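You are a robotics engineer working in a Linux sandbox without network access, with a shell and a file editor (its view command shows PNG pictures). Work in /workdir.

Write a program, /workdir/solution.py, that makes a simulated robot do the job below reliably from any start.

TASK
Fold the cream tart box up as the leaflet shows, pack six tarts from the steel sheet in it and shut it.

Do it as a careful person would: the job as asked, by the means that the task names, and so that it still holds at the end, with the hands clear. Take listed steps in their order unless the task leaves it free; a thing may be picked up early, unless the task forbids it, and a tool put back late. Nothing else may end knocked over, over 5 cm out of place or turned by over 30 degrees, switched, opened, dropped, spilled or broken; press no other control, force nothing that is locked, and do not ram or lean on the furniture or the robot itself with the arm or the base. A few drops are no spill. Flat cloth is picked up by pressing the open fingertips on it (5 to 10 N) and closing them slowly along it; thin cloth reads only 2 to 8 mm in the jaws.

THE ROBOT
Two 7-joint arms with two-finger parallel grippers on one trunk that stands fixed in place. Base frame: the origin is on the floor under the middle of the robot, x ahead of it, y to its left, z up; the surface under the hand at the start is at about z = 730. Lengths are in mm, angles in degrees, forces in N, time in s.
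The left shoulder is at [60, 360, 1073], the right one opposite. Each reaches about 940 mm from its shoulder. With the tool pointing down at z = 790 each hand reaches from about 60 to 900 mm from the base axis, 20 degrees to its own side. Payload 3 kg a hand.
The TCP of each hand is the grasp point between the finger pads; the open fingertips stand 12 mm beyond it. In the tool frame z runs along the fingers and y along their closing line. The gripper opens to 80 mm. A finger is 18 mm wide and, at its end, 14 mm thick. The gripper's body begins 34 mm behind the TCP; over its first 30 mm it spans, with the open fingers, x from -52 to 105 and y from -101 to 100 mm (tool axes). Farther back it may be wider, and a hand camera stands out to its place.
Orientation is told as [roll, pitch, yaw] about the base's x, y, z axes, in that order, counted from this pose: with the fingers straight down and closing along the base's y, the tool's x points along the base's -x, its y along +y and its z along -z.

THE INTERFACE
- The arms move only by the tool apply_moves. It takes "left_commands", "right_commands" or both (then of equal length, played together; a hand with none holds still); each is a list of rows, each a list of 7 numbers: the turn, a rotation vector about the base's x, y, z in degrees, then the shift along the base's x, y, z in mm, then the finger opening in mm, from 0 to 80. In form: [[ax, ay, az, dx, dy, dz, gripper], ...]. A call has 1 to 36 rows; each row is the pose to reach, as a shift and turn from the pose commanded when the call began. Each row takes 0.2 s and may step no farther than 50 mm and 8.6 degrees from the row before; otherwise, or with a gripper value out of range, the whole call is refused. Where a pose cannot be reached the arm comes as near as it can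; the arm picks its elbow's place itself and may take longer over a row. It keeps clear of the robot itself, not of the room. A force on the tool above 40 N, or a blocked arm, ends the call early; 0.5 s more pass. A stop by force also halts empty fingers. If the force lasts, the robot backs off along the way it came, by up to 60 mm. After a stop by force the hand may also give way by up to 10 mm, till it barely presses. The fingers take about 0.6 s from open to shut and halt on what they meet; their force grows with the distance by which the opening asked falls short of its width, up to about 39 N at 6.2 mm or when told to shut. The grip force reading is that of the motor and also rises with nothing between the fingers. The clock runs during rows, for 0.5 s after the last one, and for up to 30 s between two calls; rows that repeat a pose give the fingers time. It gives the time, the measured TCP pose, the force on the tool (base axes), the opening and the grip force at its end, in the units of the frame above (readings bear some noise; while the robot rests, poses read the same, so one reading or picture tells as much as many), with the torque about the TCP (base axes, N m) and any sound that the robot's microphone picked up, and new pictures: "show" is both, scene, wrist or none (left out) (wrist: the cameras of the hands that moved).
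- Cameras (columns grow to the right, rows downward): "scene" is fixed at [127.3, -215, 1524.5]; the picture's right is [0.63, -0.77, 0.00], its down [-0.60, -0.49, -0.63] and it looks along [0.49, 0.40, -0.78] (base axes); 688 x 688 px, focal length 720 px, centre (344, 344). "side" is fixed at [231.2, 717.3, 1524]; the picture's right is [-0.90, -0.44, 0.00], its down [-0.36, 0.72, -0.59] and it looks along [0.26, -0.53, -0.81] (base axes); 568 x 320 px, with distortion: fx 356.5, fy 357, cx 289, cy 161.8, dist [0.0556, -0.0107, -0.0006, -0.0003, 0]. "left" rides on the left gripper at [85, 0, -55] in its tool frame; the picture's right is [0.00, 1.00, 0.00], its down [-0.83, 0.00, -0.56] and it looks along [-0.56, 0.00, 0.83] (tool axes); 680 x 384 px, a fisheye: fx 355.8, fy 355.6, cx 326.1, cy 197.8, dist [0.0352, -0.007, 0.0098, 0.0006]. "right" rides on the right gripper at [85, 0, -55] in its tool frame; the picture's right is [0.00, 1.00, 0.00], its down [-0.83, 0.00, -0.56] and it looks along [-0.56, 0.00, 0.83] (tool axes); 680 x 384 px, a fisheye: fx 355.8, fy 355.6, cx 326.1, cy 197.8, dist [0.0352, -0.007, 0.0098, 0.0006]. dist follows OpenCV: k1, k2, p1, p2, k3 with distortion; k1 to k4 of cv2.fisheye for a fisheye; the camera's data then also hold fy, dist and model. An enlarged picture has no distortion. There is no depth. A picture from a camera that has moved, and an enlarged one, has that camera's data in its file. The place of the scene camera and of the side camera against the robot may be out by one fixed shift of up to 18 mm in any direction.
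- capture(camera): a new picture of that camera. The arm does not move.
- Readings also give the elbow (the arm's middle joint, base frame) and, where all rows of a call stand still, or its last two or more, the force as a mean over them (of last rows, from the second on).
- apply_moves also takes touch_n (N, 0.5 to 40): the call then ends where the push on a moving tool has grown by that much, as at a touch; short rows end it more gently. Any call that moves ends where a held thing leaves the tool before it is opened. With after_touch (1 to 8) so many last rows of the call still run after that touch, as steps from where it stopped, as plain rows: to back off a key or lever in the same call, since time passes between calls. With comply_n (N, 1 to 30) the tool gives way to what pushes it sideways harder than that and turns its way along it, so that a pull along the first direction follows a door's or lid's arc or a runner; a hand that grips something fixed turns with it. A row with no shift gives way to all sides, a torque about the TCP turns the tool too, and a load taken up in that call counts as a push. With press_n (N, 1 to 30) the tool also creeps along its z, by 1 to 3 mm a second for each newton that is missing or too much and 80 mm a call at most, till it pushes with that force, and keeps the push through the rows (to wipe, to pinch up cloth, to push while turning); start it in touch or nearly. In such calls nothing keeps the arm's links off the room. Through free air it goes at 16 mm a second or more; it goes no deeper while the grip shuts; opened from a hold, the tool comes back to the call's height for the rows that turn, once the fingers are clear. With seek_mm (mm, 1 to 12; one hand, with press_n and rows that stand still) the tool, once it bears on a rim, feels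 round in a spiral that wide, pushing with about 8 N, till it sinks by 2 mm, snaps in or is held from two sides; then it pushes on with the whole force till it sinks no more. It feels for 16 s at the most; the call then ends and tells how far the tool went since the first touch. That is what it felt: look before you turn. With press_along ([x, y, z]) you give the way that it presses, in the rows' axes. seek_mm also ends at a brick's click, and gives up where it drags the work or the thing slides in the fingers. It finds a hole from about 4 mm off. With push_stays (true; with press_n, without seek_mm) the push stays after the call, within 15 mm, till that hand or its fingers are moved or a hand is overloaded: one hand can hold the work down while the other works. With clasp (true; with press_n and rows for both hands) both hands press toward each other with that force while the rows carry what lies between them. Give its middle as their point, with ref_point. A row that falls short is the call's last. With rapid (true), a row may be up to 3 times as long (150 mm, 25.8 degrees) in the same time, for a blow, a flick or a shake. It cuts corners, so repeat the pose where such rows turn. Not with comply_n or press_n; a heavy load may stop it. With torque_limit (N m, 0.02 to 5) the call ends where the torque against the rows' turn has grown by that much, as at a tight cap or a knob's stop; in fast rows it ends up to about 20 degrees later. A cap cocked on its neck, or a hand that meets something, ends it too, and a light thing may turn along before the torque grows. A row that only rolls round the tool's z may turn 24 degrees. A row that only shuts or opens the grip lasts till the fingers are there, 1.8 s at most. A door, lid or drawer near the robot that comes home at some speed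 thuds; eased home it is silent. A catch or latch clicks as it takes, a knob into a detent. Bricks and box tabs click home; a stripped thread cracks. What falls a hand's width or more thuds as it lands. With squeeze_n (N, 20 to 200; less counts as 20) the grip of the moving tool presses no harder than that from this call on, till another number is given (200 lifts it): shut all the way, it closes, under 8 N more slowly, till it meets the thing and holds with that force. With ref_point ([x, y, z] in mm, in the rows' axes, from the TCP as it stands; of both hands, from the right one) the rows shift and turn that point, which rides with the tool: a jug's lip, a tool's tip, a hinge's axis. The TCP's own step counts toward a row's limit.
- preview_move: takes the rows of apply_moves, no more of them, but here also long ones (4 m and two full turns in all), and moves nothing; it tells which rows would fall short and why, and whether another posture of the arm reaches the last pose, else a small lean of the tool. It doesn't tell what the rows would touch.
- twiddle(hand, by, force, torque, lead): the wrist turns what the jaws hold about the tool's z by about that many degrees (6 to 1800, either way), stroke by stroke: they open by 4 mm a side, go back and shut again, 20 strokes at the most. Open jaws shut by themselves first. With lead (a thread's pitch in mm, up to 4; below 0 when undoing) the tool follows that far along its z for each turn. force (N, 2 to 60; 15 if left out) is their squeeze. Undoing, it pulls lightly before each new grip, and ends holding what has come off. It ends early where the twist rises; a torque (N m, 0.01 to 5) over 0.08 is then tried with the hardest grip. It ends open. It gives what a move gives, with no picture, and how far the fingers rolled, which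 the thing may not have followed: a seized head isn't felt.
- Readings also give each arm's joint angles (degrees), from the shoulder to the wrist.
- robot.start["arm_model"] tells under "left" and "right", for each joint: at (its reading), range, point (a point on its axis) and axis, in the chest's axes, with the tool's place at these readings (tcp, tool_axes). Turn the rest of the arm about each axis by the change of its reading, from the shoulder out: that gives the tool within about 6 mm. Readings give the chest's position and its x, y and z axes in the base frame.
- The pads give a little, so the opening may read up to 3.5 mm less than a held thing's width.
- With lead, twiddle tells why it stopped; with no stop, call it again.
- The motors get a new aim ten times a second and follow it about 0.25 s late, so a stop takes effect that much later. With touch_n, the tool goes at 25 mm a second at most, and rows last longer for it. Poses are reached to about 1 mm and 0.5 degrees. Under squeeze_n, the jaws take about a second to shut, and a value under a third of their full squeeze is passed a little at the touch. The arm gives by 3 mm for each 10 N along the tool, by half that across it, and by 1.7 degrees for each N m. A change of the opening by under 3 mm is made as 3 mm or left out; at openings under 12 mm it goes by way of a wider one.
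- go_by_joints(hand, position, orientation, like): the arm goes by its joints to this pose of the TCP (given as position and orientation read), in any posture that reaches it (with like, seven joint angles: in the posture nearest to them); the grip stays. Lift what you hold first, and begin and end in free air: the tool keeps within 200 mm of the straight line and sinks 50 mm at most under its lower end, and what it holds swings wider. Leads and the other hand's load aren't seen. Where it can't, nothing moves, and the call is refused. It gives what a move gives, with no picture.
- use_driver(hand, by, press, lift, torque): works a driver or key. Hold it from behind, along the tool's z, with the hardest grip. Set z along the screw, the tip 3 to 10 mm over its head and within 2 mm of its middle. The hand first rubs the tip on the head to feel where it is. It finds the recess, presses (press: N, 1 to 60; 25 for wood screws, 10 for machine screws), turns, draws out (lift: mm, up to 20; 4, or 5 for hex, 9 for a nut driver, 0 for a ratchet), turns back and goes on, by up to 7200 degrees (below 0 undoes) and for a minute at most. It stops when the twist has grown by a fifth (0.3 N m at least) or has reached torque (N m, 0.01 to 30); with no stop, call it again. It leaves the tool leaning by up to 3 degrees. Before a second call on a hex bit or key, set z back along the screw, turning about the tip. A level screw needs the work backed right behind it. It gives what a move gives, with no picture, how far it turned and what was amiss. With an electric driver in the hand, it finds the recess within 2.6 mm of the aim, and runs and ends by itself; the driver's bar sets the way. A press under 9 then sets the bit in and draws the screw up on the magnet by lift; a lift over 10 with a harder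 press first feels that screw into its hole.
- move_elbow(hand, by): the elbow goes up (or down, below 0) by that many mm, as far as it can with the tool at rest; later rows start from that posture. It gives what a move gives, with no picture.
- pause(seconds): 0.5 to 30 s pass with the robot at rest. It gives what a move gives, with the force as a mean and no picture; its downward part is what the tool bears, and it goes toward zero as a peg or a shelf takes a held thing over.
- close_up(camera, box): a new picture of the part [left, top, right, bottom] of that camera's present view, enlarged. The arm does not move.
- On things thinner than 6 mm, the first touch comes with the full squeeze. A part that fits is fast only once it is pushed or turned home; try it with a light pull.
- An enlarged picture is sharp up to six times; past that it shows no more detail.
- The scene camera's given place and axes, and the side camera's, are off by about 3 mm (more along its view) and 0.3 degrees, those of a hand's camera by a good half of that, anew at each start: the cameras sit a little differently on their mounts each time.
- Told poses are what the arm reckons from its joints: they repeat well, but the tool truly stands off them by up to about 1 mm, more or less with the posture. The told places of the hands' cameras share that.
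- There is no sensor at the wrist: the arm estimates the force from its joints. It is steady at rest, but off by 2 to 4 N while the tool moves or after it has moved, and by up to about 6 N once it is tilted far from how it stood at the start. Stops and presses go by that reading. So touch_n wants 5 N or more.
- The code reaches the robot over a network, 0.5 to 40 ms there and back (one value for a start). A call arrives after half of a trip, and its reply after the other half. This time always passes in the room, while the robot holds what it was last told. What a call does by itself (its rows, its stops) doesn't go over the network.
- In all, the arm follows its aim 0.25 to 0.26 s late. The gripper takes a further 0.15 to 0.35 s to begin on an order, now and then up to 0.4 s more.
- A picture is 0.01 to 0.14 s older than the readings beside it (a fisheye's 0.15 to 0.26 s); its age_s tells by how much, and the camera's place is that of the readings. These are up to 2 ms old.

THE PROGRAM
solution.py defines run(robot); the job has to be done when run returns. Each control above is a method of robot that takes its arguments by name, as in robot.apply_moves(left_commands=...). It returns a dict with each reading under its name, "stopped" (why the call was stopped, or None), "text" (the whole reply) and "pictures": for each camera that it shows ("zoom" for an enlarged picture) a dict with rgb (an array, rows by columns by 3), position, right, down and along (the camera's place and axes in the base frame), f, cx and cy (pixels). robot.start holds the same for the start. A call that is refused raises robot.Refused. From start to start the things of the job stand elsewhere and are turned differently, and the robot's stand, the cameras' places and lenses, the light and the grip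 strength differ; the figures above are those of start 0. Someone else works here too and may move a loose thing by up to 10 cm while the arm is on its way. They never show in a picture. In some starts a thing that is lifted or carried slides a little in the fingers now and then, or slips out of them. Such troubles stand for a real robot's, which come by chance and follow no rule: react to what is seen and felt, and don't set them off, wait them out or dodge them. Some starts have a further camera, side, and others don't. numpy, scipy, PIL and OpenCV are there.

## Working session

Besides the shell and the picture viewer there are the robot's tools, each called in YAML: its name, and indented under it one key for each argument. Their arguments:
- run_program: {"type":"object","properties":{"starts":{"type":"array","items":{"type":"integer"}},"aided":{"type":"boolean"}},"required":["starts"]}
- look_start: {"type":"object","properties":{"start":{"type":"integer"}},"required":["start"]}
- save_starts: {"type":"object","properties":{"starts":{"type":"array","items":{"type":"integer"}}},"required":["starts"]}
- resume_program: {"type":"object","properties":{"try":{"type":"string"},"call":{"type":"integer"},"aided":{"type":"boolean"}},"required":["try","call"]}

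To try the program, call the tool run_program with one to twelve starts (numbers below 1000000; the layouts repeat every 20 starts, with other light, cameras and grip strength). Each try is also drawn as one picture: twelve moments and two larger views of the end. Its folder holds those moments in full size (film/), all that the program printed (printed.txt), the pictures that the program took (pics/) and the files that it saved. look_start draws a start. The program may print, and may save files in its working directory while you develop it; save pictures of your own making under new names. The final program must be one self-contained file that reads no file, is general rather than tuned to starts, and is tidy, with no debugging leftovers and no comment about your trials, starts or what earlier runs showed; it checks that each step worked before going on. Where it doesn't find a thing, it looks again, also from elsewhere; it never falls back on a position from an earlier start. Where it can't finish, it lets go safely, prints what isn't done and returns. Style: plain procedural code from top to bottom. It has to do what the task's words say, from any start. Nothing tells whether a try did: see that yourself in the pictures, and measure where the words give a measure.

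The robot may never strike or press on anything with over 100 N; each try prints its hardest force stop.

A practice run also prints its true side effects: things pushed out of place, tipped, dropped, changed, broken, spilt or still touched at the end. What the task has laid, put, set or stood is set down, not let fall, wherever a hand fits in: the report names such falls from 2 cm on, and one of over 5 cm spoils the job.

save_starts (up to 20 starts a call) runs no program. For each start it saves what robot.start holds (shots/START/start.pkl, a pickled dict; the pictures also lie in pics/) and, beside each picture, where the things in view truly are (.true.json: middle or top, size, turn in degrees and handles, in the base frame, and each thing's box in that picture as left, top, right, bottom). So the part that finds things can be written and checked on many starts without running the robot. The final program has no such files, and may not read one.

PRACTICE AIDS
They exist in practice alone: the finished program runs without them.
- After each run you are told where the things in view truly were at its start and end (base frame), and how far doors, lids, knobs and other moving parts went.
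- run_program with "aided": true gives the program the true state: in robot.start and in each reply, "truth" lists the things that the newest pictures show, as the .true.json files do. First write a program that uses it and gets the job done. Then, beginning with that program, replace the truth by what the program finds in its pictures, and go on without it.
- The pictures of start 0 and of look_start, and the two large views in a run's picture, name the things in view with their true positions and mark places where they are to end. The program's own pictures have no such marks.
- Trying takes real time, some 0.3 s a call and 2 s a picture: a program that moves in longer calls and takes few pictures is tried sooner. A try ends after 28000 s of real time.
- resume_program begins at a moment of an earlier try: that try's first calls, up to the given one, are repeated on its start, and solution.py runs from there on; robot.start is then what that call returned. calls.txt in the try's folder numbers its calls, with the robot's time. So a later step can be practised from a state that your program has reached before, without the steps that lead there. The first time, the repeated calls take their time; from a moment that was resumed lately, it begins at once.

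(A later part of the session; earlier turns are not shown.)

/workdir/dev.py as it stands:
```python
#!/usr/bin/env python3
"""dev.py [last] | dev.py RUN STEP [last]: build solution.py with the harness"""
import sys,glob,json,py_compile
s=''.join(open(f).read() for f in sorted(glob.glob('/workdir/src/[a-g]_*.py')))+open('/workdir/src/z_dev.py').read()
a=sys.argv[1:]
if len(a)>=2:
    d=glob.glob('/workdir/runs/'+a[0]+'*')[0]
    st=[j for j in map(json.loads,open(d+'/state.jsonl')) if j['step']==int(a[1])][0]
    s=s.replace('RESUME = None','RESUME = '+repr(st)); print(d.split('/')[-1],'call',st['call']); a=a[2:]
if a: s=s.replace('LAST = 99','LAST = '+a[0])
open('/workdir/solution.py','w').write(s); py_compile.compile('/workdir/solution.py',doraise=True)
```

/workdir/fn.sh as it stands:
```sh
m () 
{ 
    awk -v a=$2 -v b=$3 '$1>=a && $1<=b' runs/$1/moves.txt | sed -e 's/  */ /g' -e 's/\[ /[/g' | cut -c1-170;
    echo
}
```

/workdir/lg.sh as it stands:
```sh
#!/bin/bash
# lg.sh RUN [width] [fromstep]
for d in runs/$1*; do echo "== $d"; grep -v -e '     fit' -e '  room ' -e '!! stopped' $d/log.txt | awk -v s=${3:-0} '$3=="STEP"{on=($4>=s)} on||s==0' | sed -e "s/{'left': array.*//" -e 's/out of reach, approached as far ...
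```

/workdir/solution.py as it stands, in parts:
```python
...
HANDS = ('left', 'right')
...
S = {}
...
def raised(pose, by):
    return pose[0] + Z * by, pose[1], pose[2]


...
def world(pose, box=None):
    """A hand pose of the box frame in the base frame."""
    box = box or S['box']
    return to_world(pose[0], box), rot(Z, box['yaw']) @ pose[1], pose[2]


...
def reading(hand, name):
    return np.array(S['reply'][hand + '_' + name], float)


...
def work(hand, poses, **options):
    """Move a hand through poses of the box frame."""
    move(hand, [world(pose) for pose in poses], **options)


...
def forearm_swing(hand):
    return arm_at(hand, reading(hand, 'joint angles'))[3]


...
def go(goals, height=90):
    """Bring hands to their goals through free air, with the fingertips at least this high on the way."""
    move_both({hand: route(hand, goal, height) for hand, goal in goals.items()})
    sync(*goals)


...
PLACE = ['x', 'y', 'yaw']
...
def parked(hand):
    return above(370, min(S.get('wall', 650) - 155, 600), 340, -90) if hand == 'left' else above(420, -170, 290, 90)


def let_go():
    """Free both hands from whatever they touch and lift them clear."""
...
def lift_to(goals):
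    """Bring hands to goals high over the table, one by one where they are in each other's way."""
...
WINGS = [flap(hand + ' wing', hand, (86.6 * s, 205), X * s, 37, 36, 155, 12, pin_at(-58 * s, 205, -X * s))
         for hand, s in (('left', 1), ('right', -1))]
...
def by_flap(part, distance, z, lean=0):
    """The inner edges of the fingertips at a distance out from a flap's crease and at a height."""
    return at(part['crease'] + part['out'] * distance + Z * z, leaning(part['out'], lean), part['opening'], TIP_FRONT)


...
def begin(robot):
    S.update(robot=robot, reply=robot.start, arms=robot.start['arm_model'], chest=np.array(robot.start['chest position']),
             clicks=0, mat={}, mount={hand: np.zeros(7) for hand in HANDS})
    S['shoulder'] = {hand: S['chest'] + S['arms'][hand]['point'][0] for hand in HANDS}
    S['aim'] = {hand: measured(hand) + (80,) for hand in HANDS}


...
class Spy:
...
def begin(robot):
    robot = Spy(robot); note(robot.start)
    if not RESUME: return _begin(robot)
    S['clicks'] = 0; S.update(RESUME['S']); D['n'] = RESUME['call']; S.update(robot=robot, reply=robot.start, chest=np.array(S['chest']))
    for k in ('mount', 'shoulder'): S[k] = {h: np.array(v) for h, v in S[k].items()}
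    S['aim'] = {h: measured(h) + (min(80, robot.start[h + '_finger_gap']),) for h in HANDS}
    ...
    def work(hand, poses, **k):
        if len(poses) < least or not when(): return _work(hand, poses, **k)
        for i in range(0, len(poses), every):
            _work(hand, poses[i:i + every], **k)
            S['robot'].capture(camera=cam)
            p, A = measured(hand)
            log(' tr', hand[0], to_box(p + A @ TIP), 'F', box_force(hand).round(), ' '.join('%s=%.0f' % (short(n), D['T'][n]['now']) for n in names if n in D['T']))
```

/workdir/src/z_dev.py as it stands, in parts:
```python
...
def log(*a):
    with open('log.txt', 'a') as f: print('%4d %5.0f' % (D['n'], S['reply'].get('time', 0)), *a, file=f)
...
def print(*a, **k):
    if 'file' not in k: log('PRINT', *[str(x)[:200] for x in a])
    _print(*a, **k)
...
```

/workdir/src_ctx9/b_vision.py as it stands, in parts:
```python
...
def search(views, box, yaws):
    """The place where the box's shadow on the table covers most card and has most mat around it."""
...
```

```bash
cd /workdir; ./lg.sh 087 170
```

```text
== runs/087_start21
 0 0 STEP 0 survey 
 12 16 survey (488.8 308.3 42.8) TRUE (488 308 43 t0) edge 286.0 wall 832.0 leaflet [668. 380. -2.] [532.4 4.4] [145.7 75.7] 
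 12 16 STEP 1 do_flap right side
 12 16 slide to [464. 308. 42.]
 22 32 located moved 3.6 (467.2 309.1 42.1) | TRUE (467 308 42 t0) 
 35 53 pushed 7 [-14. -3. 5.]
 47 101 located moved 1.9 (469.7 310.1 42.5) rs=85 | TRUE (470 309 42 t0) rbe=-7 rs=85 rfe=-7
 47 101 STEP 2 do_flap left side
 57 115 pushed 5 [14. 4. -1.]
 69 166 located moved 1.0 (470.0 311.0 42.4) rs=85 ls=82 | TRUE (470 310 42 t0) ls=85 lbe=-8 lfe=-8 rbe=-7 rs=85 rfe=-7
 69 166 STEP 3 do_ear right back ear
 87 207 located moved 1.7 (471.1 311.2 42.8) rs=82 ls=84 rbe=82 | TRUE (471 311 42 t0) ls=85 lbe=-8 lfe=-8 rbe=88 rs=85 rfe=-7
 87 207 STEP 4 do_ear left back ear
 102 241 located moved 1.0 (471.7 312.1 42.8) rs=84 ls=84 rbe=82 lbe=82 | TRUE (472 311 42 t0) ls=85 lbe=90 lfe=-8 rbe=88 rs=85 rfe=-7
 102 241 STEP 5 do_ear right front ear
 102 241 carry to [467. 323. 40.]
 114 259 located moved 1.7 (466.8 322.9 40.4) rs=84 ls=84 rbe=82 lbe=82 | TRUE (467 322 40 t0) ls=85 lbe=90 lfe=-8 rbe=88 rs=85 rfe=-7
 129 289 located moved 2.5 (468.4 324.0 40.7) rs=77 ls=84 rbe=82 lbe=82 rfe=82 | TRUE (468 323 40 t0) ls=85 lbe=90 lfe=-8 rbe=88 rs=78 rfe=86
 129 289 STEP 6 do_ear left front ear
 129 289 carry to [371. 290. 16.]
 141 311 located moved 1.1 (371.6 289.2 16.2) rs=82 ls=85 rbe=82 lbe=82 rfe=82 | TRUE (372 289 16 t0) ls=85 lbe=90 lfe=-7 rbe=88 rs=78 rfe=86
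 156 342 located moved 4.7 (368.5 290.4 15.3) rs=80 ls=84 rbe=82 lbe=82 rfe=82 lfe=82 | TRUE (369 290 15 t0) ls=85 lbe=90 lfe=95 rbe=88 rs=78 rfe=86
 156 342 STEP 7 do_front 
 156 342 carry to [416. 347. 28.]
 167 362 located moved 0.4 (416.2 347.1 28.1) rs=77 ls=85 rbe=82 lbe=82 rfe=82 lfe=82 | TRUE (416 347 28 t0) ls=86 lbe=89 lfe=95 rbe=88 rs=78 rfe=86
 180 382 pushed 7 [ -2. -13. 0.]
 189 407 !! ['heard: click, click']
 196 419 located moved 1.8 (417.4 346.9 28.5) rs=89 ls=89 rbe=82 lbe=82 rfe=82 lfe=82 fw=89 wt=84 iw=95 | TRUE (418 346 28 t0) ls=89 lbe=89 lfe=95 fw=89 wt=81 rbe=88 rs=8
 206 432 located moved 0.5 (417.1 346.6 28.4) rs=89 ls=89 rbe=82 lbe=82 rfe=82 lfe=82 fw=89 wt=84 iw=95 | TRUE (418 346 28 t0) ls=89 lbe=89 lfe=90 fw=89 wt=82 rbe=88 rs=8
 206 432 STEP 8 do_flap left wing
 206 432 carry to [566. 401. 88.]
 217 453 located moved 3.5 (567.8 402.6 88.8) rs=89 ls=89 rbe=82 lbe=82 rfe=82 lfe=82 fw=89 wt=84 iw=95 | TRUE (568 401 88 t0) ls=90 lbe=89 lfe=90 fw=89 wt=82 rbe=88 rs=8
 227 468 pushed 5 [15. 2. 1.]
 239 505 located moved 0.9 (568.1 402.7 88.8) rs=89 ls=89 rbe=82 lbe=82 rfe=82 lfe=82 fw=89 wt=84 iw=95 lw=90 | TRUE (569 402 88 t0) ls=90 lbe=89 lfe=90 fw=89 wt=82 lw=92
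 239 505 STEP 9 do_flap right wing
 252 525 pushed 7 [-16. 0. 4.]
 264 563 located moved 0.6 (568.5 405.2 89.0) rs=89 ls=89 rbe=82 lbe=82 rfe=82 lfe=82 fw=89 wt=84 iw=95 lw=90 rw=89 | TRUE (569 404 89 t0) ls=90 lbe=89 lfe=90 fw=89 wt=82
 264 563 STEP 10 do_flap tuck
 264 563 carry to [356. 230. -2.]
 268 571 PRINT Trouble: the box has moved
 273 579 located moved 1.0 (568.7 404.4 89.0) rs=89 ls=89 rbe=82 lbe=82 rfe=82 lfe=82 fw=89 wt=84 iw=95 lw=91 rw=91 tuck=40 | TRUE (569 404 89 t0) ls=90 lbe=89 lfe=90 fw=
 273 579 carry to [356. 230. -2.]
 277 587 PRINT Trouble: the box has moved
 281 593 located moved 0.8 (568.8 405.0 89.0) rs=89 ls=89 rbe=82 lbe=82 rfe=82 lfe=82 fw=89 wt=84 iw=95 lw=90 rw=89 tuck=50 | TRUE (569 404 89 t0) ls=90 lbe=89 lfe=90 fw=
 281 593 carry to [356. 230. -2.]
 285 602 PRINT Trouble: the box has moved
 289 608 located moved 0.6 (568.4 405.4 89.0) rs=89 ls=89 rbe=82 lbe=82 rfe=82 lfe=82 fw=89 wt=84 iw=95 lw=89 rw=88 tuck=54 | TRUE (569 404 89 t0) ls=90 lbe=89 lfe=90 fw=
 289 608 STEP 11 do_back 
 289 608 carry to [389. 275. 6.]
 293 616 PRINT Trouble: the box has moved
 297 622 located moved 0.7 (568.8 405.1 89.1) rs=89 ls=89 rbe=82 lbe=82 rfe=82 lfe=82 fw=89 wt=84 iw=95 lw=91 rw=92 tuck=40 lid=1 | TRUE (569 404 89 t0) ls=90 lbe=89 lfe=
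 297 622 carry to [389. 275. 6.]
 301 631 PRINT Trouble: the box has moved
 305 637 located moved 0.4 (568.8 404.8 89.0) rs=89 ls=89 rbe=82 lbe=82 rfe=82 lfe=82 fw=89 wt=84 iw=95 lw=91 rw=91 tuck=26 | TRUE (569 404 89 t0) ls=90 lbe=89 lfe=90 fw=
 305 637 carry to [389. 275. 6.]
 309 646 PRINT Trouble: the box has moved
 313 652 located moved 0.3 (568.7 405.1 89.1) rs=89 ls=89 rbe=82 lbe=82 rfe=82 lfe=82 fw=89 wt=84 iw=95 lw=91 rw=91 tuck=12 lid=1 | TRUE (569 404 89 t0) ls=90 lbe=89 lfe=
 313 652 carry to [389. 275. 6.]
 317 660 PRINT Trouble: the box has moved
 321 666 located moved 0.2 (568.7 405.0 89.1) rs=89 ls=89 rbe=82 lbe=82 rfe=82 lfe=82 fw=89 wt=84 iw=95 lw=91 rw=91 tuck=-2 lid=1 | TRUE (569 404 89 t0) ls=90 lbe=89 lfe=
 321 666 carry to [389. 275. 6.]
 325 675 PRINT Trouble: the box has moved
 329 681 located moved 0.2 (568.8 405.1 89.1) rs=89 ls=89 rbe=82 lbe=82 rfe=82 lfe=82 fw=89 wt=84 iw=95 lw=92 rw=92 tuck=-2 lid=1 | TRUE (569 404 89 t0) ls=90 lbe=89 lfe=
 330 683 PRINT Not done: the back wall does not stay up
== runs/087_start26
 0 0 STEP 0 survey 
 10 13 survey (494.7 251.6 2.1) TRUE (495 252 2 t0) edge 338.0 wall 780.0 leaflet [752. 228. -2.] [573.1 -65.6] [ 74. 146.1] 
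 10 13 STEP 1 do_flap right side
 10 13 slide to [501. 251. 28.]
 20 32 located moved 12.2 (501.0 254.7 25.1) | TRUE (501 255 25 t0) 
 34 54 pushed 9 [-13. -4. 6.]
 46 102 located moved 1.3 (504.2 255.2 25.4) rs=84 | TRUE (504 255 25 t0) rs=84
 46 102 STEP 2 do_flap left side
 57 117 pushed 7 [16. 3. -2.]
 69 166 located moved 1.0 (503.4 255.6 25.6) rs=84 ls=83 | TRUE (503 256 26 t0) ls=84 rs=84
 69 166 STEP 3 do_ear right back ear
 81 194 !! ['right hand : row 8 (row 8: the arm would meet the other arm; short by 8.0 mm and 0.0 degrees)']
 87 207 located moved 3.1 (506.1 255.1 25.9) rs=83 ls=83 rbe=82 | TRUE (506 255 26 t0) ls=84 rbe=88 rs=84
 87 207 STEP 4 do_ear left back ear
 103 242 located moved 0.2 (506.0 255.3 25.9) rs=84 ls=83 rbe=82 lbe=82 | TRUE (506 256 26 t0) ls=84 lbe=91 rbe=88 rs=84
 103 242 STEP 5 do_ear right front ear
 118 272 located moved 3.3 (508.1 256.4 26.4) rs=76 ls=83 rbe=82 lbe=82 rfe=82 | TRUE (508 257 26 t0) ls=84 lbe=91 rbe=88 rfe=87 rs=76
 118 272 STEP 6 do_ear left front ear
 118 272 carry to [405. 248. 18.]
 131 293 located moved 2.5 (404.1 248.0 18.5) rs=90 ls=83 rbe=82 lbe=82 rfe=82 | TRUE (404 248 18 t0) ls=84 lbe=91 rbe=88 rfe=87 rs=85
 146 323 located moved 2.0 (402.8 248.5 18.1) rs=91 ls=84 rbe=82 lbe=82 rfe=82 lfe=82 | TRUE (403 249 18 t0) ls=84 lfe=91 lbe=91 rbe=88 rfe=87 rs=84
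 146 323 STEP 7 do_front 
 158 344 pushed 5 [ -3. -11. 2.]
 163 362 PRINT Trouble: stopped in row 3 (left hand): the force on the tool passed its limit at 40 N
 165 365 !! ['heard: thud']
 178 384 PRINT Not done: the box cannot be made out
== runs/087_start33
 0 0 STEP 0 survey 
 9 11 survey (537.6 152.9 34.5) TRUE (538 154 34 t0) edge 238.0 wall 680.0 leaflet [720. 36. 2.] [ 444.9 -156.4] [ 73.5 145.5] 
 9 11 STEP 1 do_flap right side
 9 11 slide to [440. 161. 30.]
 19 31 located moved 12.1 (451.5 158.2 29.9) | TRUE (452 159 30 t0) 
 33 51 pushed 9 [-14. -3. 5.]
 45 100 located moved 1.8 (453.9 158.5 30.2) | TRUE (454 159 30 t0) rs=5
 59 120 pushed 9 [-12. -3. 2.]
 71 168 located moved 1.1 (456.0 158.8 30.4) rs=83 | TRUE (456 159 30 t0) rs=84
 71 168 STEP 2 do_flap left side
 81 182 pushed 5 [13. 2. -1.]
 93 227 located moved 1.3 (457.3 159.6 30.6) rs=83 | TRUE (457 160 30 t0) ls=4 rs=84
 103 241 pushed 5 [14. 4. -0.]
 114 286 located moved 0.6 (456.9 160.3 30.6) rs=83 ls=85 | TRUE (457 161 31 t0) ls=85 lbe=-8 lfe=-8 rs=84
 114 286 STEP 3 do_ear right back ear
 114 286 carry to [476. 140. 28.]
 125 303 located moved 1.6 (474.7 139.7 27.8) rs=84 ls=84 | TRUE (475 140 28 t0) ls=85 lbe=-8 lfe=-8 rs=84
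 143 344 located moved 2.8 (476.7 138.4 28.3) rs=84 ls=84 rbe=82 | TRUE (477 140 28 t0) ls=85 lbe=-8 lfe=-8 rs=84 rbe=90
 143 344 STEP 4 do_ear left back ear
 159 378 located moved 1.6 (477.3 139.5 28.1) rs=83 ls=85 rbe=82 lbe=82 | TRUE (478 141 28 t0) ls=86 lbe=90 lfe=-8 rs=84 rbe=90
 159 378 STEP 5 do_ear right front ear
 159 378 carry to [410. 188. 28.]
 172 398 located moved 1.3 (408.9 187.8 28.1) rs=84 ls=85 rbe=82 lbe=82 | TRUE (409 188 28 t0) ls=85 lbe=90 lfe=-8 rs=84 rbe=90
 188 431 located moved 2.0 (410.4 188.0 28.4) rs=77 ls=85 rbe=82 lbe=82 rfe=82 | TRUE (411 189 28 t0) ls=85 lbe=90 lfe=-8 rfe=86 rs=77 rbe=90
 188 431 STEP 6 do_ear left front ear
 204 462 located moved 6.0 (411.4 192.7 29.3) rs=77 ls=85 rbe=82 lbe=82 rfe=82 lfe=82 | TRUE (412 193 29 t0) ls=89 lbe=90 lfe=79 rfe=86 rs=77 rbe=90
 204 462 STEP 7 do_front 
 217 483 pushed 7 [ -2. -11. 3.]
 226 507 !! ['heard: click, click']
 233 522 located moved 0.9 (411.9 192.7 29.5) rs=89 ls=89 rbe=82 lbe=82 rfe=82 lfe=82 fw=89 wt=84 iw=95 | TRUE (413 192 30 t0) ls=89 lbe=90 lfe=79 fw=89 wt=82 rfe=90 rs=8
 243 534 located moved 1.3 (412.1 193.0 29.2) rs=89 ls=89 rbe=82 lbe=82 rfe=82 lfe=82 fw=89 wt=84 iw=95 | TRUE (413 193 29 t0) ls=89 lbe=90 lfe=90 fw=89 wt=86 rfe=90 rs=8
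 243 534 STEP 8 do_flap left wing
 243 534 carry to [536. 194. 66.]
 254 553 located moved 0.5 (535.6 193.8 66.0) rs=89 ls=89 rbe=82 lbe=82 rfe=82 lfe=82 fw=89 wt=84 iw=95 | TRUE (537 194 66 t0) ls=89 lbe=90 lfe=90 fw=89 wt=86 rfe=90 rs=8
 264 568 pushed 5 [16. -0. -1.]
 265 569 PRINT Trouble: stopped in row 3 (left hand): the arm was blocked (forearm on something outside)
 270 577 located moved 0.7 (535.8 194.4 66.0) rs=89 ls=89 rbe=82 lbe=82 rfe=82 lfe=82 fw=89 wt=84 iw=95 | TRUE (537 194 66 t0) ls=89 lbe=90 lfe=90 fw=89 wt=86 lw=1 rfe=90
 280 592 pushed 5 [16. 0. -3.]
 281 594 PRINT Trouble: stopped in row 4 (left hand): the arm was blocked (forearm on something outside)
 286 602 located moved 0.4 (535.9 194.2 66.1) rs=89 ls=89 rbe=82 lbe=82 rfe=82 lfe=82 fw=89 wt=84 iw=95 | TRUE (537 194 66 t0) ls=89 lbe=90 lfe=90 fw=89 wt=86 lw=1 rfe=90
 287 606 PRINT Trouble: stopped in row 9 (left hand): the arm was blocked
 292 612 located moved 0.2 (535.9 194.0 66.1) rs=89 ls=89 rbe=82 lbe=82 rfe=82 lfe=82 fw=89 wt=84 iw=95 | TRUE (537 194 66 t0) ls=89 lbe=90 lfe=90 fw=89 wt=86 lw=1 rfe=90
 302 627 pushed 5 [19. -0. 0.]
 303 629 PRINT Trouble: stopped in row 4 (left hand): the arm was blocked (forearm on something outside)
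 308 637 located moved 0.5 (536.0 194.5 66.1) rs=89 ls=89 rbe=82 lbe=82 rfe=82 lfe=82 fw=89 wt=84 iw=95 | TRUE (537 194 66 t0) ls=89 lbe=90 lfe=90 fw=89 wt=86 lw=1 rfe=90
 309 641 PRINT Trouble: stopped in row 9 (left hand): the arm was blocked (forearm on something outside)
 314 647 located moved 0.7 (536.3 194.0 66.2) rs=89 ls=89 rbe=82 lbe=82 rfe=82 lfe=82 fw=89 wt=84 iw=95 | TRUE (537 194 66 t0) ls=89 lbe=90 lfe=90 fw=89 wt=86 lw=1 rfe=90
 315 649 PRINT Not done: the left wing does not stay up
```

```bash
cd /workdir; . fn.sh; m 087_start26 158 168; m 087_start21 184 190; m 087_start33 221 227; grep -A3 -e '^ 26[4-8] ' runs/087_start21/log.txt | grep fit | cut -c1-150 | head -3
```

```text
158 344.0 push_edge L [55.6 91.7 3. ] F [-1. 4. 20.4] g80.0/0.1 sw 60 ey 608 | R* [-17.7 -191.4 0.6] F [-2.9 -11.1 2. ] g12.2/0.1 sw 1 ey -171 | 
159 347.6 lift_front_edge L [56. 92.5 2.9] F [-0.8 4.5 21. ] g80.0/0.0 sw 60 ey 608 | R* [-17.7 -173.3 47.8] F [0.3 -7.7 2.1] g13.1/0.2 sw -6 ey -209 | 
160 349.9 lift_front_edge L [55.9 92.5 2.9] F [-0.9 4.5 20.9] g80.0/0.1 sw 60 ey 608 | R* [-18.3 -198. 4.4] F [1.1 2.3 4.9] g13.8/0.1 sw -7 ey -208 | 
161 358.0 roll_front L [56. 92.3 2.9] F [-0.8 4.1 21.3] g80.0/0.1 sw 60 ey 607 | R* [-67.5 -69.8 55.6] F [1.6 -0.6 4.8] g38.2/0.4 sw -5 ey -173 | 
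162 360.7 roll_front L [56. 92.3 2.9] F [-0.2 3.7 20.5] g80.0/0.0 sw 60 ey 607 | R* [-68.1 -68.9 12. ] F [0.9 2.4 4.4] g38.5/1.0 sw 2 ey -135 | 
163 361.8 roll_front L [55.5 91.1 3.4] F [-0.9 -0.1 -1.5] g79.8/0.0 sw 59 ey 607 | R* [-68.1 -68.3 12.2] F [-0.2 0.2 2.7] g22.9/14.5 sw 2 ey -136 | 
164 364.9 let_go L* [55.9 91.8 99.7] F [-0.1 -0.1 -1.1] g80.0/0.0 sw 47 ey 584 | R* [-67.7 -69.5 99.2] F [0.2 -0.2 1. ] g28.6/2.2 sw 1 ey -172 | 
165 369.1 go L* [39.1 192.5 279.2] F [-0.8 -0.3 0.6] g80.0/0.0 sw 34 ey 552 | R* [-45. -65.3 279.3] F [1.5 0.1 1.2] g79.8/0.0 sw 3 ey -229 | 

184 398.7 roll_front L [56.1 91.8 3. ] F [-0.7 5.3 23.4] g79.8/0.2 sw 59 ey 628 | R* [-68.4 -69.8 11.8] F [0.6 1.6 2.4] g38.9/0.8 sw 5 ey -107 | 
185 400.9 roll_front L [55.7 90.4 2.9] F [-1.6 3.1 23.5] g79.6/0.0 sw 59 ey 628 | R* [-68. -70.6 12.9] F [1.2 1.8 4.6] g20.6/11.5 sw 5 ey -109 | 
186 402.4 roll_front L [55.7 90.4 3. ] F [-2.1 3.9 24.4] g79.6/0.0 sw 59 ey 628 | R* [-68. -71.9 15.4] F [4.9 3.7 -2.7] g17.2/14.8 sw 5 ey -110 | 
187 404.6 roll_front L [55.6 90.1 2.9] F [-0.6 2. 22.4] g79.8/0.0 sw 59 ey 628 | R* [-68.4 -75.9 15. ] F [-0.4 -4.1 -0.8] g9.0/22.8 sw 5 ey -110 | 
188 406.6 roll_front L [55.6 90.1 2.9] F [-1.1 2.5 23.6] g79.8/0.0 sw 59 ey 628 | R* [-68.3 -76. 15. ] F [2.2 0.7 -2.3] g9.2/7.2 sw 5 ey -110 | 
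189 408.7 roll_front L [55.7 90.1 2.9] F [-0.6 2.9 23.2] g79.8/0.0 sw 59 ey 628 | R* [-67. -75.7 8.1] F [-2. -5.9 7.9] g9.4/8.0 sw 5 ey -108 | 
190 411.0 roll_front L [55.8 90.1 2.9] F [-0.6 2.6 22.6] g79.8/0.1 sw 59 ey 628 | R* [-68.7 -74.1 79.9] F [0.8 -0.2 -1.2] g30.4/0.0 sw 5 ey -127 | 

221 499.5 roll_front L [55.2 92.1 3.2] F [0.9 4.9 22.4] g80.0/0.0 sw 59 ey 494 | R* [-68.6 -69.5 12.6] F [1. 5. 3.4] g38.2/0.6 sw -4 ey -151 | 
222 501.2 roll_front L [55. 90.9 3.1] F [-0.2 1.1 22.7] g79.5/0.1 sw 59 ey 494 | R* [-68.4 -68.6 12.7] F [3.1 9.3 3. ] g22.8/12.4 sw -4 ey -150 | 
223 503.2 roll_front L [54.9 90.6 3.3] F [-0.4 1.1 22.8] g79.5/0.0 sw 59 ey 494 | R* [-68.2 -72.1 15.7] F [3.1 4. -0.7] g16.0/18.6 sw -4 ey -153 | 
224 505.6 roll_front L [54.9 90.6 3.1] F [-0.4 0.8 22.1] g79.5/0.0 sw 59 ey 494 | R* [-68.9 -75. 15.2] F [-1.1 -0.2 1.1] g9.0/23.8 sw -3 ey -153 | 
225 506.8 roll_front L [54.9 90.6 3.1] F [-0.5 1.2 22.3] g79.5/0.0 sw 59 ey 494 | R* [-68.9 -75. 15.2] F [-1.3 -0.1 0.8] g9.5/5.3 sw -3 ey -153 | 
226 508.9 roll_front L [54.9 90.6 3.1] F [-0.4 1.1 22.1] g79.5/0.0 sw 59 ey 494 | R* [-68.2 -75. 7.6] F [-0.5 -1.7 6.6] g9.5/6.1 sw -3 ey -149 | 
227 511.2 roll_front L [55. 90.7 3.1] F [-0.4 1.1 22.3] g79.5/0.0 sw 58 ey 494 | R* [-69.4 -74.3 80.5] F [0.6 1.9 0.3] g30.5/0.1 sw -2 ey -183 | 

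 264   563      fit (568.5 405.2 89.0)  n 260 spread 0.40 contra 0.00
 273   579      fit (568.7 404.4 89.0)  n 287 spread 0.37 contra 0.00
```

View /workdir/runs/087_start26/film.png

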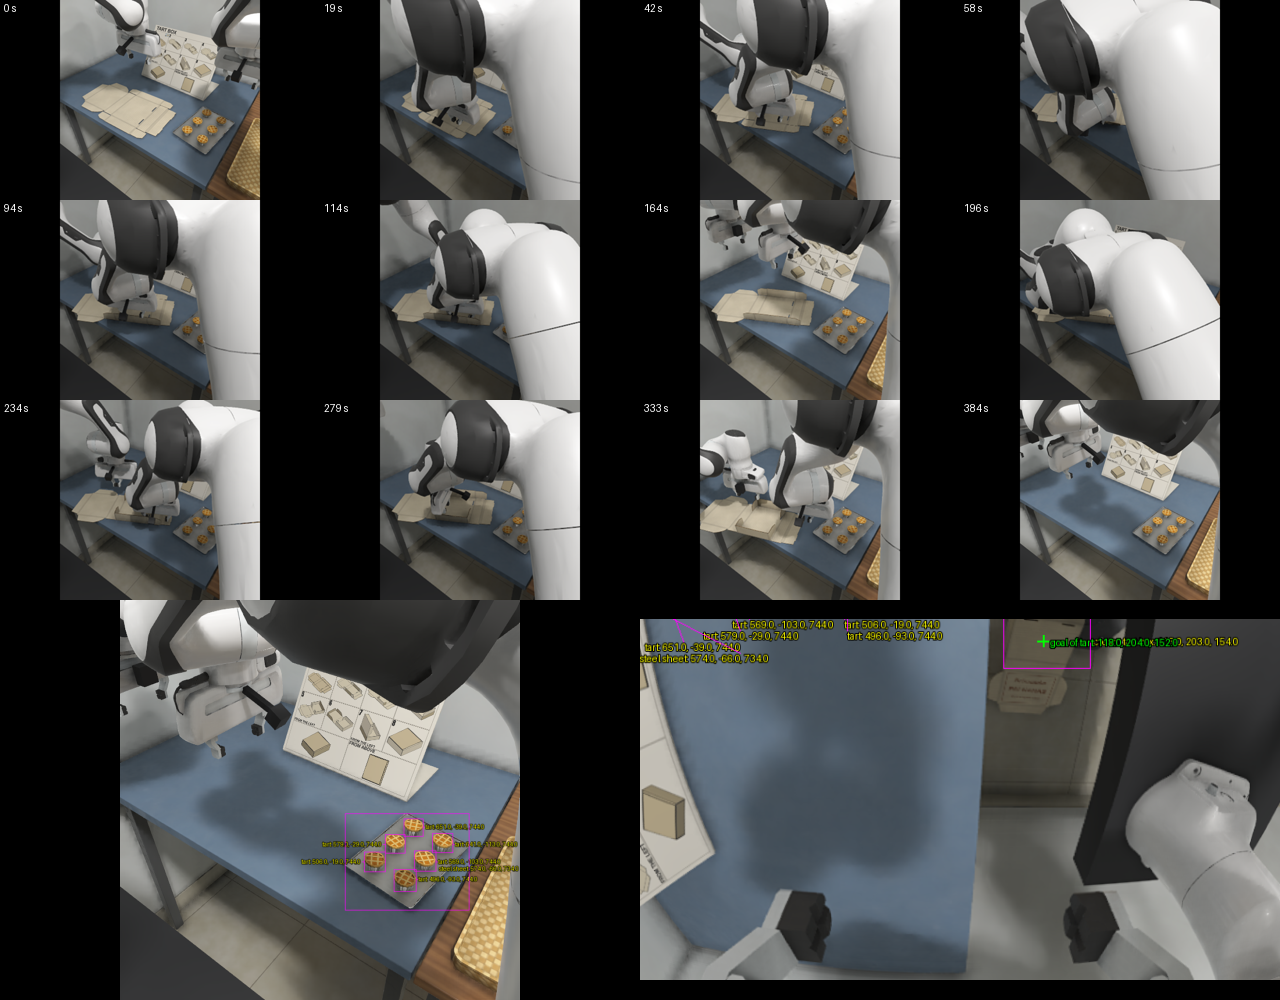

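```bash
cd /workdir; python3 - <<'EOF'
import glob,re,os
for d in sorted(glob.glob('runs/0[6-8]*')):
    if not os.path.exists(d+'/moves.txt') or not os.path.exists(d+'/log.txt'): continue
    mv={int(l.split()[0]):l for l in open(d+'/moves.txt')}
    for l in open(d+'/log.txt'):
        if '!!' in l and '40 N' in l:
            n=int(l.split()[0]); m=re.search(r'row (\d+) \((\w+)',l)
            prev=max([k for k in mv if k<n],default=None)
            if prev is None: continue
            f=re.findall(r'F \[([^\]]*)\]',mv[prev]); g=re.findall(r' g([\d.]+)/',mv[prev])
            print(d[5:],n,m.groups(),mv[n].split()[2],'moving','L'*('L*' in mv[n])+'R'*('R*' in mv[n]),[' '.join('%.0f'%float(x) for x in a.split()) for a in f],g)
EOF
```

```text
065_start25 79 ('4', 'right') slide moving LR ['-1 2 8', '-5 1 8'] ['0.0', '0.0']
070_start25 18 ('10', 'right') slide moving LR ['-3 1 8', '-2 -1 8'] ['0.0', '0.0']
070_start25 32 ('20', 'right') slide moving LR ['-2 3 8', '-1 -2 6'] ['0.0', '0.0']
070_start25 46 ('7', 'right') slide moving LR ['-2 2 7', '-3 -0 7'] ['0.0', '0.0']
072_start25 23 ('2', 'right') experiment moving LR ['0 -5 9', '-4 -3 8'] ['0.0', '0.0']
076_start20 15 ('6', 'right') slide moving LR ['-2 -1 3', '-1 -2 8'] ['0.0', '0.0']
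076_start25 17 ('16', 'right') slide moving LR ['-3 2 7', '-2 1 4'] ['0.0', '0.0']
076_start25 31 ('13', 'left') slide moving LR ['-3 2 7', '-3 -1 7'] ['0.0', '0.0']
077_start20 40 ('8', 'right') slide2 moving LR ['-1 -1 7', '1 -2 8'] ['0.0', '0.0']
078_start26 110 ('14', 'left') fold_ear moving R ['-9 1 26', '2 0 2'] ['79.6', '0.0']
081_start33 122 ('13', 'left') fold_ear moving R ['-2 2 16', '2 0 1'] ['79.5', '0.0']
081_start33 195 ('7', 'right') skim_height moving R ['-1 6 26', '1 1 -1'] ['79.5', '0.0']
081_start33 288 ('5', 'left') skim_height moving L ['2 1 -1', '-6 0 25'] ['35.8', '80.0']
087_start26 163 ('3', 'left') roll_front moving R ['-0 4 20', '1 2 4'] ['80.0', '38.5']
```

```bash
cd /workdir; . fn.sh; m 087_start33 255 265; m 087_start33 287 288; m 087_start21 218 235 | cut -c1-95; grep -e '^ 26[5-8] ' runs/087_start21/log.txt | cut -c1-150
```

```text
255 558.0 go L* [138. 205.4 75.3] F [2.7 0.6 0.6] g35.5/0.2 sw 47 ey 547 | R* [-57.8 204.9 74.8] F [0.9 1.6 0.1] g80.0/0.1 sw -1 ey -127 | 
258 559.6 press_down L [138. 205.4 75.3] F [2.8 0.7 0.8] g35.5/0.0 sw 47 ey 547 | R* [-57.9 204.5 5.7] F [0.1 0.9 1.1] g80.0/0.0 sw -1 ey -102 | 
259 561.2 press_down L [137.8 205.6 75.5] F [2.8 0.6 0.6] g35.5/0.1 sw 47 ey 547 | R* [-57.4 204.6 3.2] F [-4.8 2. 14.5] g80.0/0.1 sw -1 ey -101 | 
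260 562.3 press_down L [137.6 205.6 75.6] F [2.8 0.7 0.6] g35.5/0.0 sw 47 ey 547 | R* [-56.7 204.6 3. ] F [-8.7 0.2 24.7] g80.0/0.1 sw -1 ey -101 | 
261 563.8 skim_height L* [136.9 205.2 1.8] F [0.9 2.1 0.8] g35.5/0.1 sw 62 ey 589 | R [-56.6 204.6 3. ] F [-8.4 0.2 24.9] g80.0/0.1 sw -1 ey -101 | 
262 565.7 skim_height L* [136.8 204.9 0.3] F [0.2 0.8 9.3] g35.5/0.0 sw 62 ey 587 | R [-56.5 204.7 3. ] F [-7.7 0.2 24.3] g80.0/0.2 sw -1 ey -101 | 
263 566.8 skim_height L* [137.4 205.5 0.4] F [0.6 0.6 0.3] g35.5/0.1 sw 62 ey 587 | R [-56.5 204.6 3. ] F [-8.1 0.3 24.5] g80.0/0.1 sw -1 ey -101 | 
264 568.3 push_edge L* [134.3 204.8 1.5] F [15.9 -0.1 -0.8] g35.2/0.0 sw 63 ey 585 | R [-56.5 204.6 3. ] F [-9. 0.3 25.2] g80.0/0.1 sw -1 ey -101 | 
265 569.3 fold_flap L* [134.4 204.5 2.1] F [-0.2 0.9 -0.6] g35.5/0.0 sw 59 ey 591 | R [-56.5 204.8 3.4] F [0.7 0.6 0.4] g80.0/0.0 sw -1 ey -101 | 

287 605.8 go L* [139.2 205.2 182.4] F [1.7 0.9 -0.3] g35.8/0.1 sw 42 ey 592 | R* [-57.6 206.6 181.6] F [0.9 2.2 1.6] g80.0/0.1 sw 1 ey -168 | 
288 607.5 let_go L* [138.3 205. 183.1] F [1.5 1.3 -0.2] g35.8/0.1 sw 42 ey 591 | R* [-58.1 206.3 183.2] F [1.5 2. 1.5] g80.0/0.1 sw 0 ey -169 | 

218 457.5 go L* [137.8 205.2 74.8] F [1.3 1.1 -2. ] g35.9/0.0 sw 47 ey 563 | R* [-58.1 204.4 75
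221 459.1 press_down L [137.8 205.2 74.9] F [1.1 1.2 -2.3] g35.9/0.1 sw 47 ey 563 | R* [-57.5 2
222 460.6 press_down L [137.6 205.3 75.1] F [1.1 1.3 -2.3] g35.9/0.1 sw 47 ey 563 | R* [-57. 20
223 461.7 press_down L [137.5 205.4 75.2] F [1.1 1.4 -2.1] g35.9/0.1 sw 47 ey 563 | R* [-55.6 2
224 463.2 skim_height L* [137.9 204.2 3.1] F [1.6 -0.1 -0.1] g35.9/0.0 sw 61 ey 618 | R [-55.5 
225 465.2 skim_height L* [137.8 204.7 0. ] F [2.3 0.5 4.5] g35.9/0.0 sw 61 ey 620 | R [-55.5 20
226 466.3 skim_height L* [137.5 205. 1.6] F [1.3 1.4 -1.6] g35.9/0.1 sw 61 ey 619 | R [-55.5 20
227 467.8 push_edge L* [134.5 204.5 0.8] F [15.5 2.3 1.4] g35.9/0.0 sw 62 ey 618 | R [-55.5 204
228 472.7 fold_flap L* [114.9 204.5 31.1] F [11. 1.8 5.6] g35.9/0.5 sw 43 ey 624 | R [-56.4 204
229 475.2 fold_flap L* [139.2 204.3 5.7] F [1.8 0.7 0.5] g35.9/0.1 sw 44 ey 638 | R [-56.3 204.
230 476.6 fold_flap L* [129.2 204.1 5.2] F [2.3 1.6 -0.1] g35.9/0.1 sw 44 ey 638 | R [-55.5 204
231 481.7 fold_flap L* [70.9 204.4 14.1] F [5. 0.5 3.2] g35.9/0.0 sw 46 ey 630 | R [-55.4 204.1
233 496.7 fold_flap L* [121.6 204.2 75.7] F [1.1 1.6 -0.2] g35.9/0.1 sw 48 ey 558 | R [-54.9 20
234 498.2 lift_off L [122. 204.4 75.4] F [0.8 0.5 0.7] g35.9/0.1 sw 48 ey 559 | R* [-57.6 205.2
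235 499.6 lift_off L [122.1 204.3 75.3] F [0.7 0.6 0.4] g35.9/0.0 sw 48 ey 559 | R* [-57.9 204.

 268   571 PRINT Trouble: the box has moved
```

```bash
cd /workdir; cat > src/t_x.py <<'EOF'
def rep(tag):
    log(tag, ' | '.join('%s sw %.0f e %s j %s' % (h[0], forearm_swing(h), reading(h, 'elbow').round(), reading(h, 'joint angles').round()) for h in HANDS))
def run(robot):
    begin(robot)
    part = WINGS[0]
    for place in ((536, 194, 66), (560, 120, 66), (560, 100, 90), (520, 130, 45), (600, 150, 66)):
      for near in (0, 1):
        S['box'] = dict(zip(PLACE, place))
        try:
            lift_to({h: parked(h) for h in HANDS})
            goals = {'left': world(by_flap(part, 42, 100))}
            if near: goals['right'] = world(raised(part['pin'], 100))
            go(goals, 200); rep('%s %d hover' % (place, near))
            if near: work('right', [raised(part['pin'], 35)])
            work('left', [by_flap(part, 42, 35)], mm=15); rep('   down')
            work('left', [by_flap(part, 42, 42, 15)]); rep('   lean')
        except Trouble as t:
            log('trouble', t); let_go()
EOF
./dev.py; cat src/t_x.py >> solution.py
```

```text
(no output)
```

run_program:
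  starts: [21]

```text
start 21: the program ran to its end; ended at 127 s after 55 calls; force stops 0; side effects: none; picture: runs/088_start21/film.png
truly, at the start (base frame, mm): cream tart box middle [488.0, 308.0, 731.0], turned 43.0 degrees; tart middle [587.0, 66.0, 744.0], turned -149.0 degrees; cream tart box inside top [487.0, 309.0, 733.0], turned 43.0 degrees; tart middle [451.0, 14.0, 744.0], turned 111.0 degrees; tart middle [477.0, -55.0, 744.0], turned 136.0 degrees; tart middle [545.0, -29.0, 744.0], turned -174.0 degrees; tart middle [519.0, 40.0, 744.0], turned 161.0 degrees; tart middle [613.0, -4.0, 744.0], turned -124.0 degrees; basket middle [505.0, -275.0, 748.0], turned -90.0 degrees; cream tart box right side middle [572.0, 385.0, 731.0], turned to 0.0 degrees (shut 90.0, open 0.0); cream tart box right back ear middle [505.0, 458.0, 731.0], turned to 0.0 degrees (shut 90.0, open 0.0); cream tart box back wall middle [421.0, 381.0, 731.0], turned to -0.0 degrees (shut 90.0, open 0.0); leaflet middle [765.0, 373.0, 863.0], turned -91.0 degrees; cream tart box right front ear middle [641.0, 310.0, 731.0], turned to -0.0 degrees (shut 90.0, open 0.0); cream tart box front wall middle [555.0, 235.0, 731.0], turned to -0.0 degrees (shut 90.0, open 0.0); cream tart box wall top middle [573.0, 216.0, 731.0], turned to -0.0 degrees (shut 90.0, open 0.0)
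truly, at the end (base frame, mm): cream tart box middle [488.0, 308.0, 731.0], turned 43.0 degrees; tart middle [587.0, 66.0, 744.0], turned -149.0 degrees; cream tart box inside top [487.0, 309.0, 733.0], turned 43.0 degrees; tart middle [451.0, 14.0, 744.0], turned 111.0 degrees; tart middle [477.0, -55.0, 744.0], turned 136.0 degrees; tart middle [545.0, -29.0, 744.0], turned -174.0 degrees; tart middle [519.0, 40.0, 744.0], turned 161.0 degrees; tart middle [613.0, -4.0, 744.0], turned -124.0 degrees; cream tart box left side middle [404.0, 231.0, 731.0], turned to 0.0 degrees (shut 90.0, open 0.0); cream tart box back wall middle [421.0, 381.0, 731.0], turned to -0.0 degrees (shut 90.0, open 0.0); cream tart box left front ear middle [473.0, 156.0, 731.0], turned to -0.0 degrees (shut 90.0, open 0.0); cream tart box right back ear middle [505.0, 458.0, 731.0], turned to 0.0 degrees (shut 90.0, open 0.0); cream tart box right side middle [572.0, 385.0, 731.0], turned to 0.0 degrees (shut 90.0, open 0.0); cream tart box left back ear middle [337.0, 304.0, 731.0], turned to 0.0 degrees (shut 90.0, open 0.0); cream tart box lid middle [357.0, 451.0, 731.0], turned to -0.0 degrees (shut 90.0, open 0.0); cream tart box front wall middle [555.0, 235.0, 731.0], turned to -0.0 degrees (shut 90.0, open 0.0)
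truly, parts that move: cream tart box right side turns from 90 (shut) to 0 (open) degrees: 0 at the start, 0 to 0 on the way, 0 at the end; cream tart box right back ear turns from 90 (shut) to 0 (open) degrees: 0 at the start, 0 to 0 on the way, 0 at the end; cream tart box back wall turns from 90 (shut) to 0 (open) degrees: -0 at the start, -0 to -0 on the way, -0 at the end; cream tart box right front ear turns from 90 (shut) to 0 (open) degrees: -0 at the start, -0 to -0 on the way, -0 at the end; cream tart box front wall turns from 90 (shut) to 0 (open) degrees: -0 at the start, -0 to -0 on the way, -0 at the end; cream tart box wall top turns from 90 (shut) to 0 (open) degrees: -0 at the start, -0 to -0 on the way, -0 at the end; cream tart box lid turns from 90 (shut) to 0 (open) degrees: -0 at the start, -0 to -0 on the way, -0 at the end; cream tart box right lid wing turns from 90 (shut) to 0 (open) degrees: 0 at the start, 0 to 0 on the way, 0 at the end
```

```bash
cd /workdir; sed -e 's/\.//g' -e 's/  */ /g' runs/088*/log.txt | cut -c1-200
```

```text
 3 8 (536, 194, 66) 0 hover l sw -1 e [ 128 367 1392] j [ -10 -3 3 166 1 17 -121] | r sw -2 e [ 18 -369 1397] j [ 22 -22 5 148 3 54 -64]
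 4 10 down l sw 4 e [ 211 385 1362] j [ -10 13 2 163 -5 4 -118] | r sw -2 e [ 18 -369 1397] j [ 22 -22 5 148 3 54 -64]
 5 11 lean l sw -11 e [ 199 427 1361] j [ -41 14 29 158 14 19 -141] | r sw -2 e [ 18 -369 1397] j [ 22 -22 5 148 3 54 -64]
 8 21 (536, 194, 66) 1 hover l sw 46 e [ 78 565 1326] j [ 71 -36 -94 160 -67 39 -76] | r sw 11 e [ 209 -162 1286] j [ 46 35 21 106 -18 42 11]
 10 24 down l sw 56 e [ 139 586 1295] j [ 91 -39 -117 155 -83 34 -64] | r sw 13 e [ 223 -140 1251] j [ 48 43 18 104 -21 36 12]
 11 25 lean l sw 42 e [ 107 625 1259] j [ 84 -48 -114 152 -64 40 -86] | r sw 13 e [ 223 -140 1251] j [ 48 43 18 104 -21 36 12]
 14 34 (560, 120, 66) 0 hover l sw -1 e [ 144 353 1388] j [ -7 0 11 162 1 18 -110] | r sw -3 e [ 17 -365 1397] j [ 20 -22 8 148 3 54 -65]
 15 36 down l sw 9 e [ 221 361 1357] j [ -3 15 4 159 -12 6 -100] | r sw -3 e [ 17 -365 1397] j [ 20 -22 8 148 3 54 -65]
 16 37 lean l sw -8 e [ 216 419 1354] j [ -38 18 36 156 10 17 -126] | r sw -3 e [ 17 -365 1397] j [ 20 -22 8 148 3 54 -65]
 19 46 (560, 120, 66) 1 hover l sw 1 e [ 144 353 1389] j [ -7 0 12 162 -1 18 -109] | r sw 12 e [ 210 -202 1316] j [ 38 28 22 119 -17 36 6]
 21 48 down l sw 9 e [ 221 363 1357] j [ -4 15 6 159 -12 7 -101] | r sw 15 e [ 230 -175 1282] j [ 42 36 18 117 -22 30 9]
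 22 49 lean l sw -9 e [ 216 421 1353] j [ -38 18 36 156 10 17 -126] | r sw 15 e [ 230 -175 1282] j [ 42 36 18 117 -22 30 9]
 25 58 (560, 100, 90) 0 hover l sw -10 e [ 94 318 1395] j [ -7 -7 34 170 15 16 -78] | r sw -3 e [ 14 -362 1396] j [ 19 -22 9 148 4 54 -66]
 26 60 down l sw 31 e [ 208 342 1364] j [ 1 13 11 165 -42 4 -37] | r sw -3 e [ 14 -362 1396] j [ 19 -22 9 148 4 54 -66]
 27 60 lean l sw 23 e [ 224 423 1348] j [-38 20 38 168 -38 -4 -53] | r sw -3 e [ 14 -362 1396] j [ 19 -22 9 148 4 54 -66]
 30 71 (560, 100, 90) 1 hover l sw -10 e [ 93 318 1395] j [ -6 -7 33 170 14 17 -77] | r sw 9 e [ 185 -251 1354] j [ 30 16 22 137 -13 28 -26]
 32 74 down l sw 31 e [ 209 343 1363] j [ 1 13 11 165 -43 4 -36] | r sw 15 e [ 222 -221 1320] j [ 34 27 16 135 -21 21 -21]
 33 75 lean l sw 24 e [ 224 423 1348] j [-38 20 38 168 -39 -4 -52] | r sw 15 e [ 222 -221 1320] j [ 34 26 16 135 -21 21 -21]
 36 85 (520, 130, 45) 0 hover l sw 1 e [ 172 366 1380] j [ -6 5 4 154 -1 20 -136] | r sw -3 e [ 16 -362 1397] j [ 19 -22 9 147 4 54 -65]
 37 87 down l sw 3 e [ 237 371 1347] j [ -5 18 2 152 -4 10 -134] | r sw -3 e [ 16 -362 1397] j [ 19 -22 9 147 4 54 -65]
 38 88 lean l sw -7 e [ 238 403 1344] j [ -20 20 15 144 9 28 -149] | r sw -3 e [ 16 -362 1397] j [ 19 -22 9 147 4 54 -65]
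 41 98 (520, 130, 45) 1 hover l sw 29 e [ 164 470 1362] j [ 103 -19 -112 152 -40 27 -108] | r sw 13 e [ 218 -160 1277] j [ 45 38 22 103 -20 43 33]
 43 100 down l sw 44 e [ 218 503 1320] j [ 122 -29 -135 146 -61 24 -93] | r sw 14 e [ 230 -138 1242] j [ 47 45 20 101 -23 38 34]
 44 102 lean l sw 29 e [ 207 549 1295] j [ 112 -38 -125 142 -41 37 -114] | r sw 14 e [ 230 -138 1242] j [ 47 45 20 101 -23 38 34]
 47 112 (600, 150, 66) 0 hover l sw 1 e [ 170 365 1381] j [ -9 5 8 155 -2 20 -113] | r sw -3 e [ 14 -360 1396] j [ 18 -22 10 148 4 54 -66]
 48 114 down l sw 6 e [ 235 373 1349] j [ -7 18 5 152 -8 10 -108] | r sw -3 e [ 14 -360 1396] j [ 18 -22 10 148 4 54 -66]
 49 115 lean l sw -9 e [ 231 421 1345] j [ -31 20 26 148 11 22 -131] | r sw -3 e [ 14 -360 1396] j [ 18 -22 10 148 4 54 -66]
 52 124 (600, 150, 66) 1 hover l sw -0 e [ 170 361 1381] j [ -2 5 2 155 0 20 -114] | r sw 12 e [ 230 -187 1291] j [ 38 34 21 108 -19 41 5]
 54 126 down l sw 2 e [ 234 362 1349] j [ -1 18 1 152 -2 10 -112] | r sw 14 e [ 247 -165 1256] j [ 41 42 18 106 -22 35 7]
 55 127 lean l sw -13 e [ 232 407 1347] j [ -25 19 21 148 16 23 -134] | r sw 14 e [ 247 -165 1256] j [ 41 42 18 106 -22 35 7]
```

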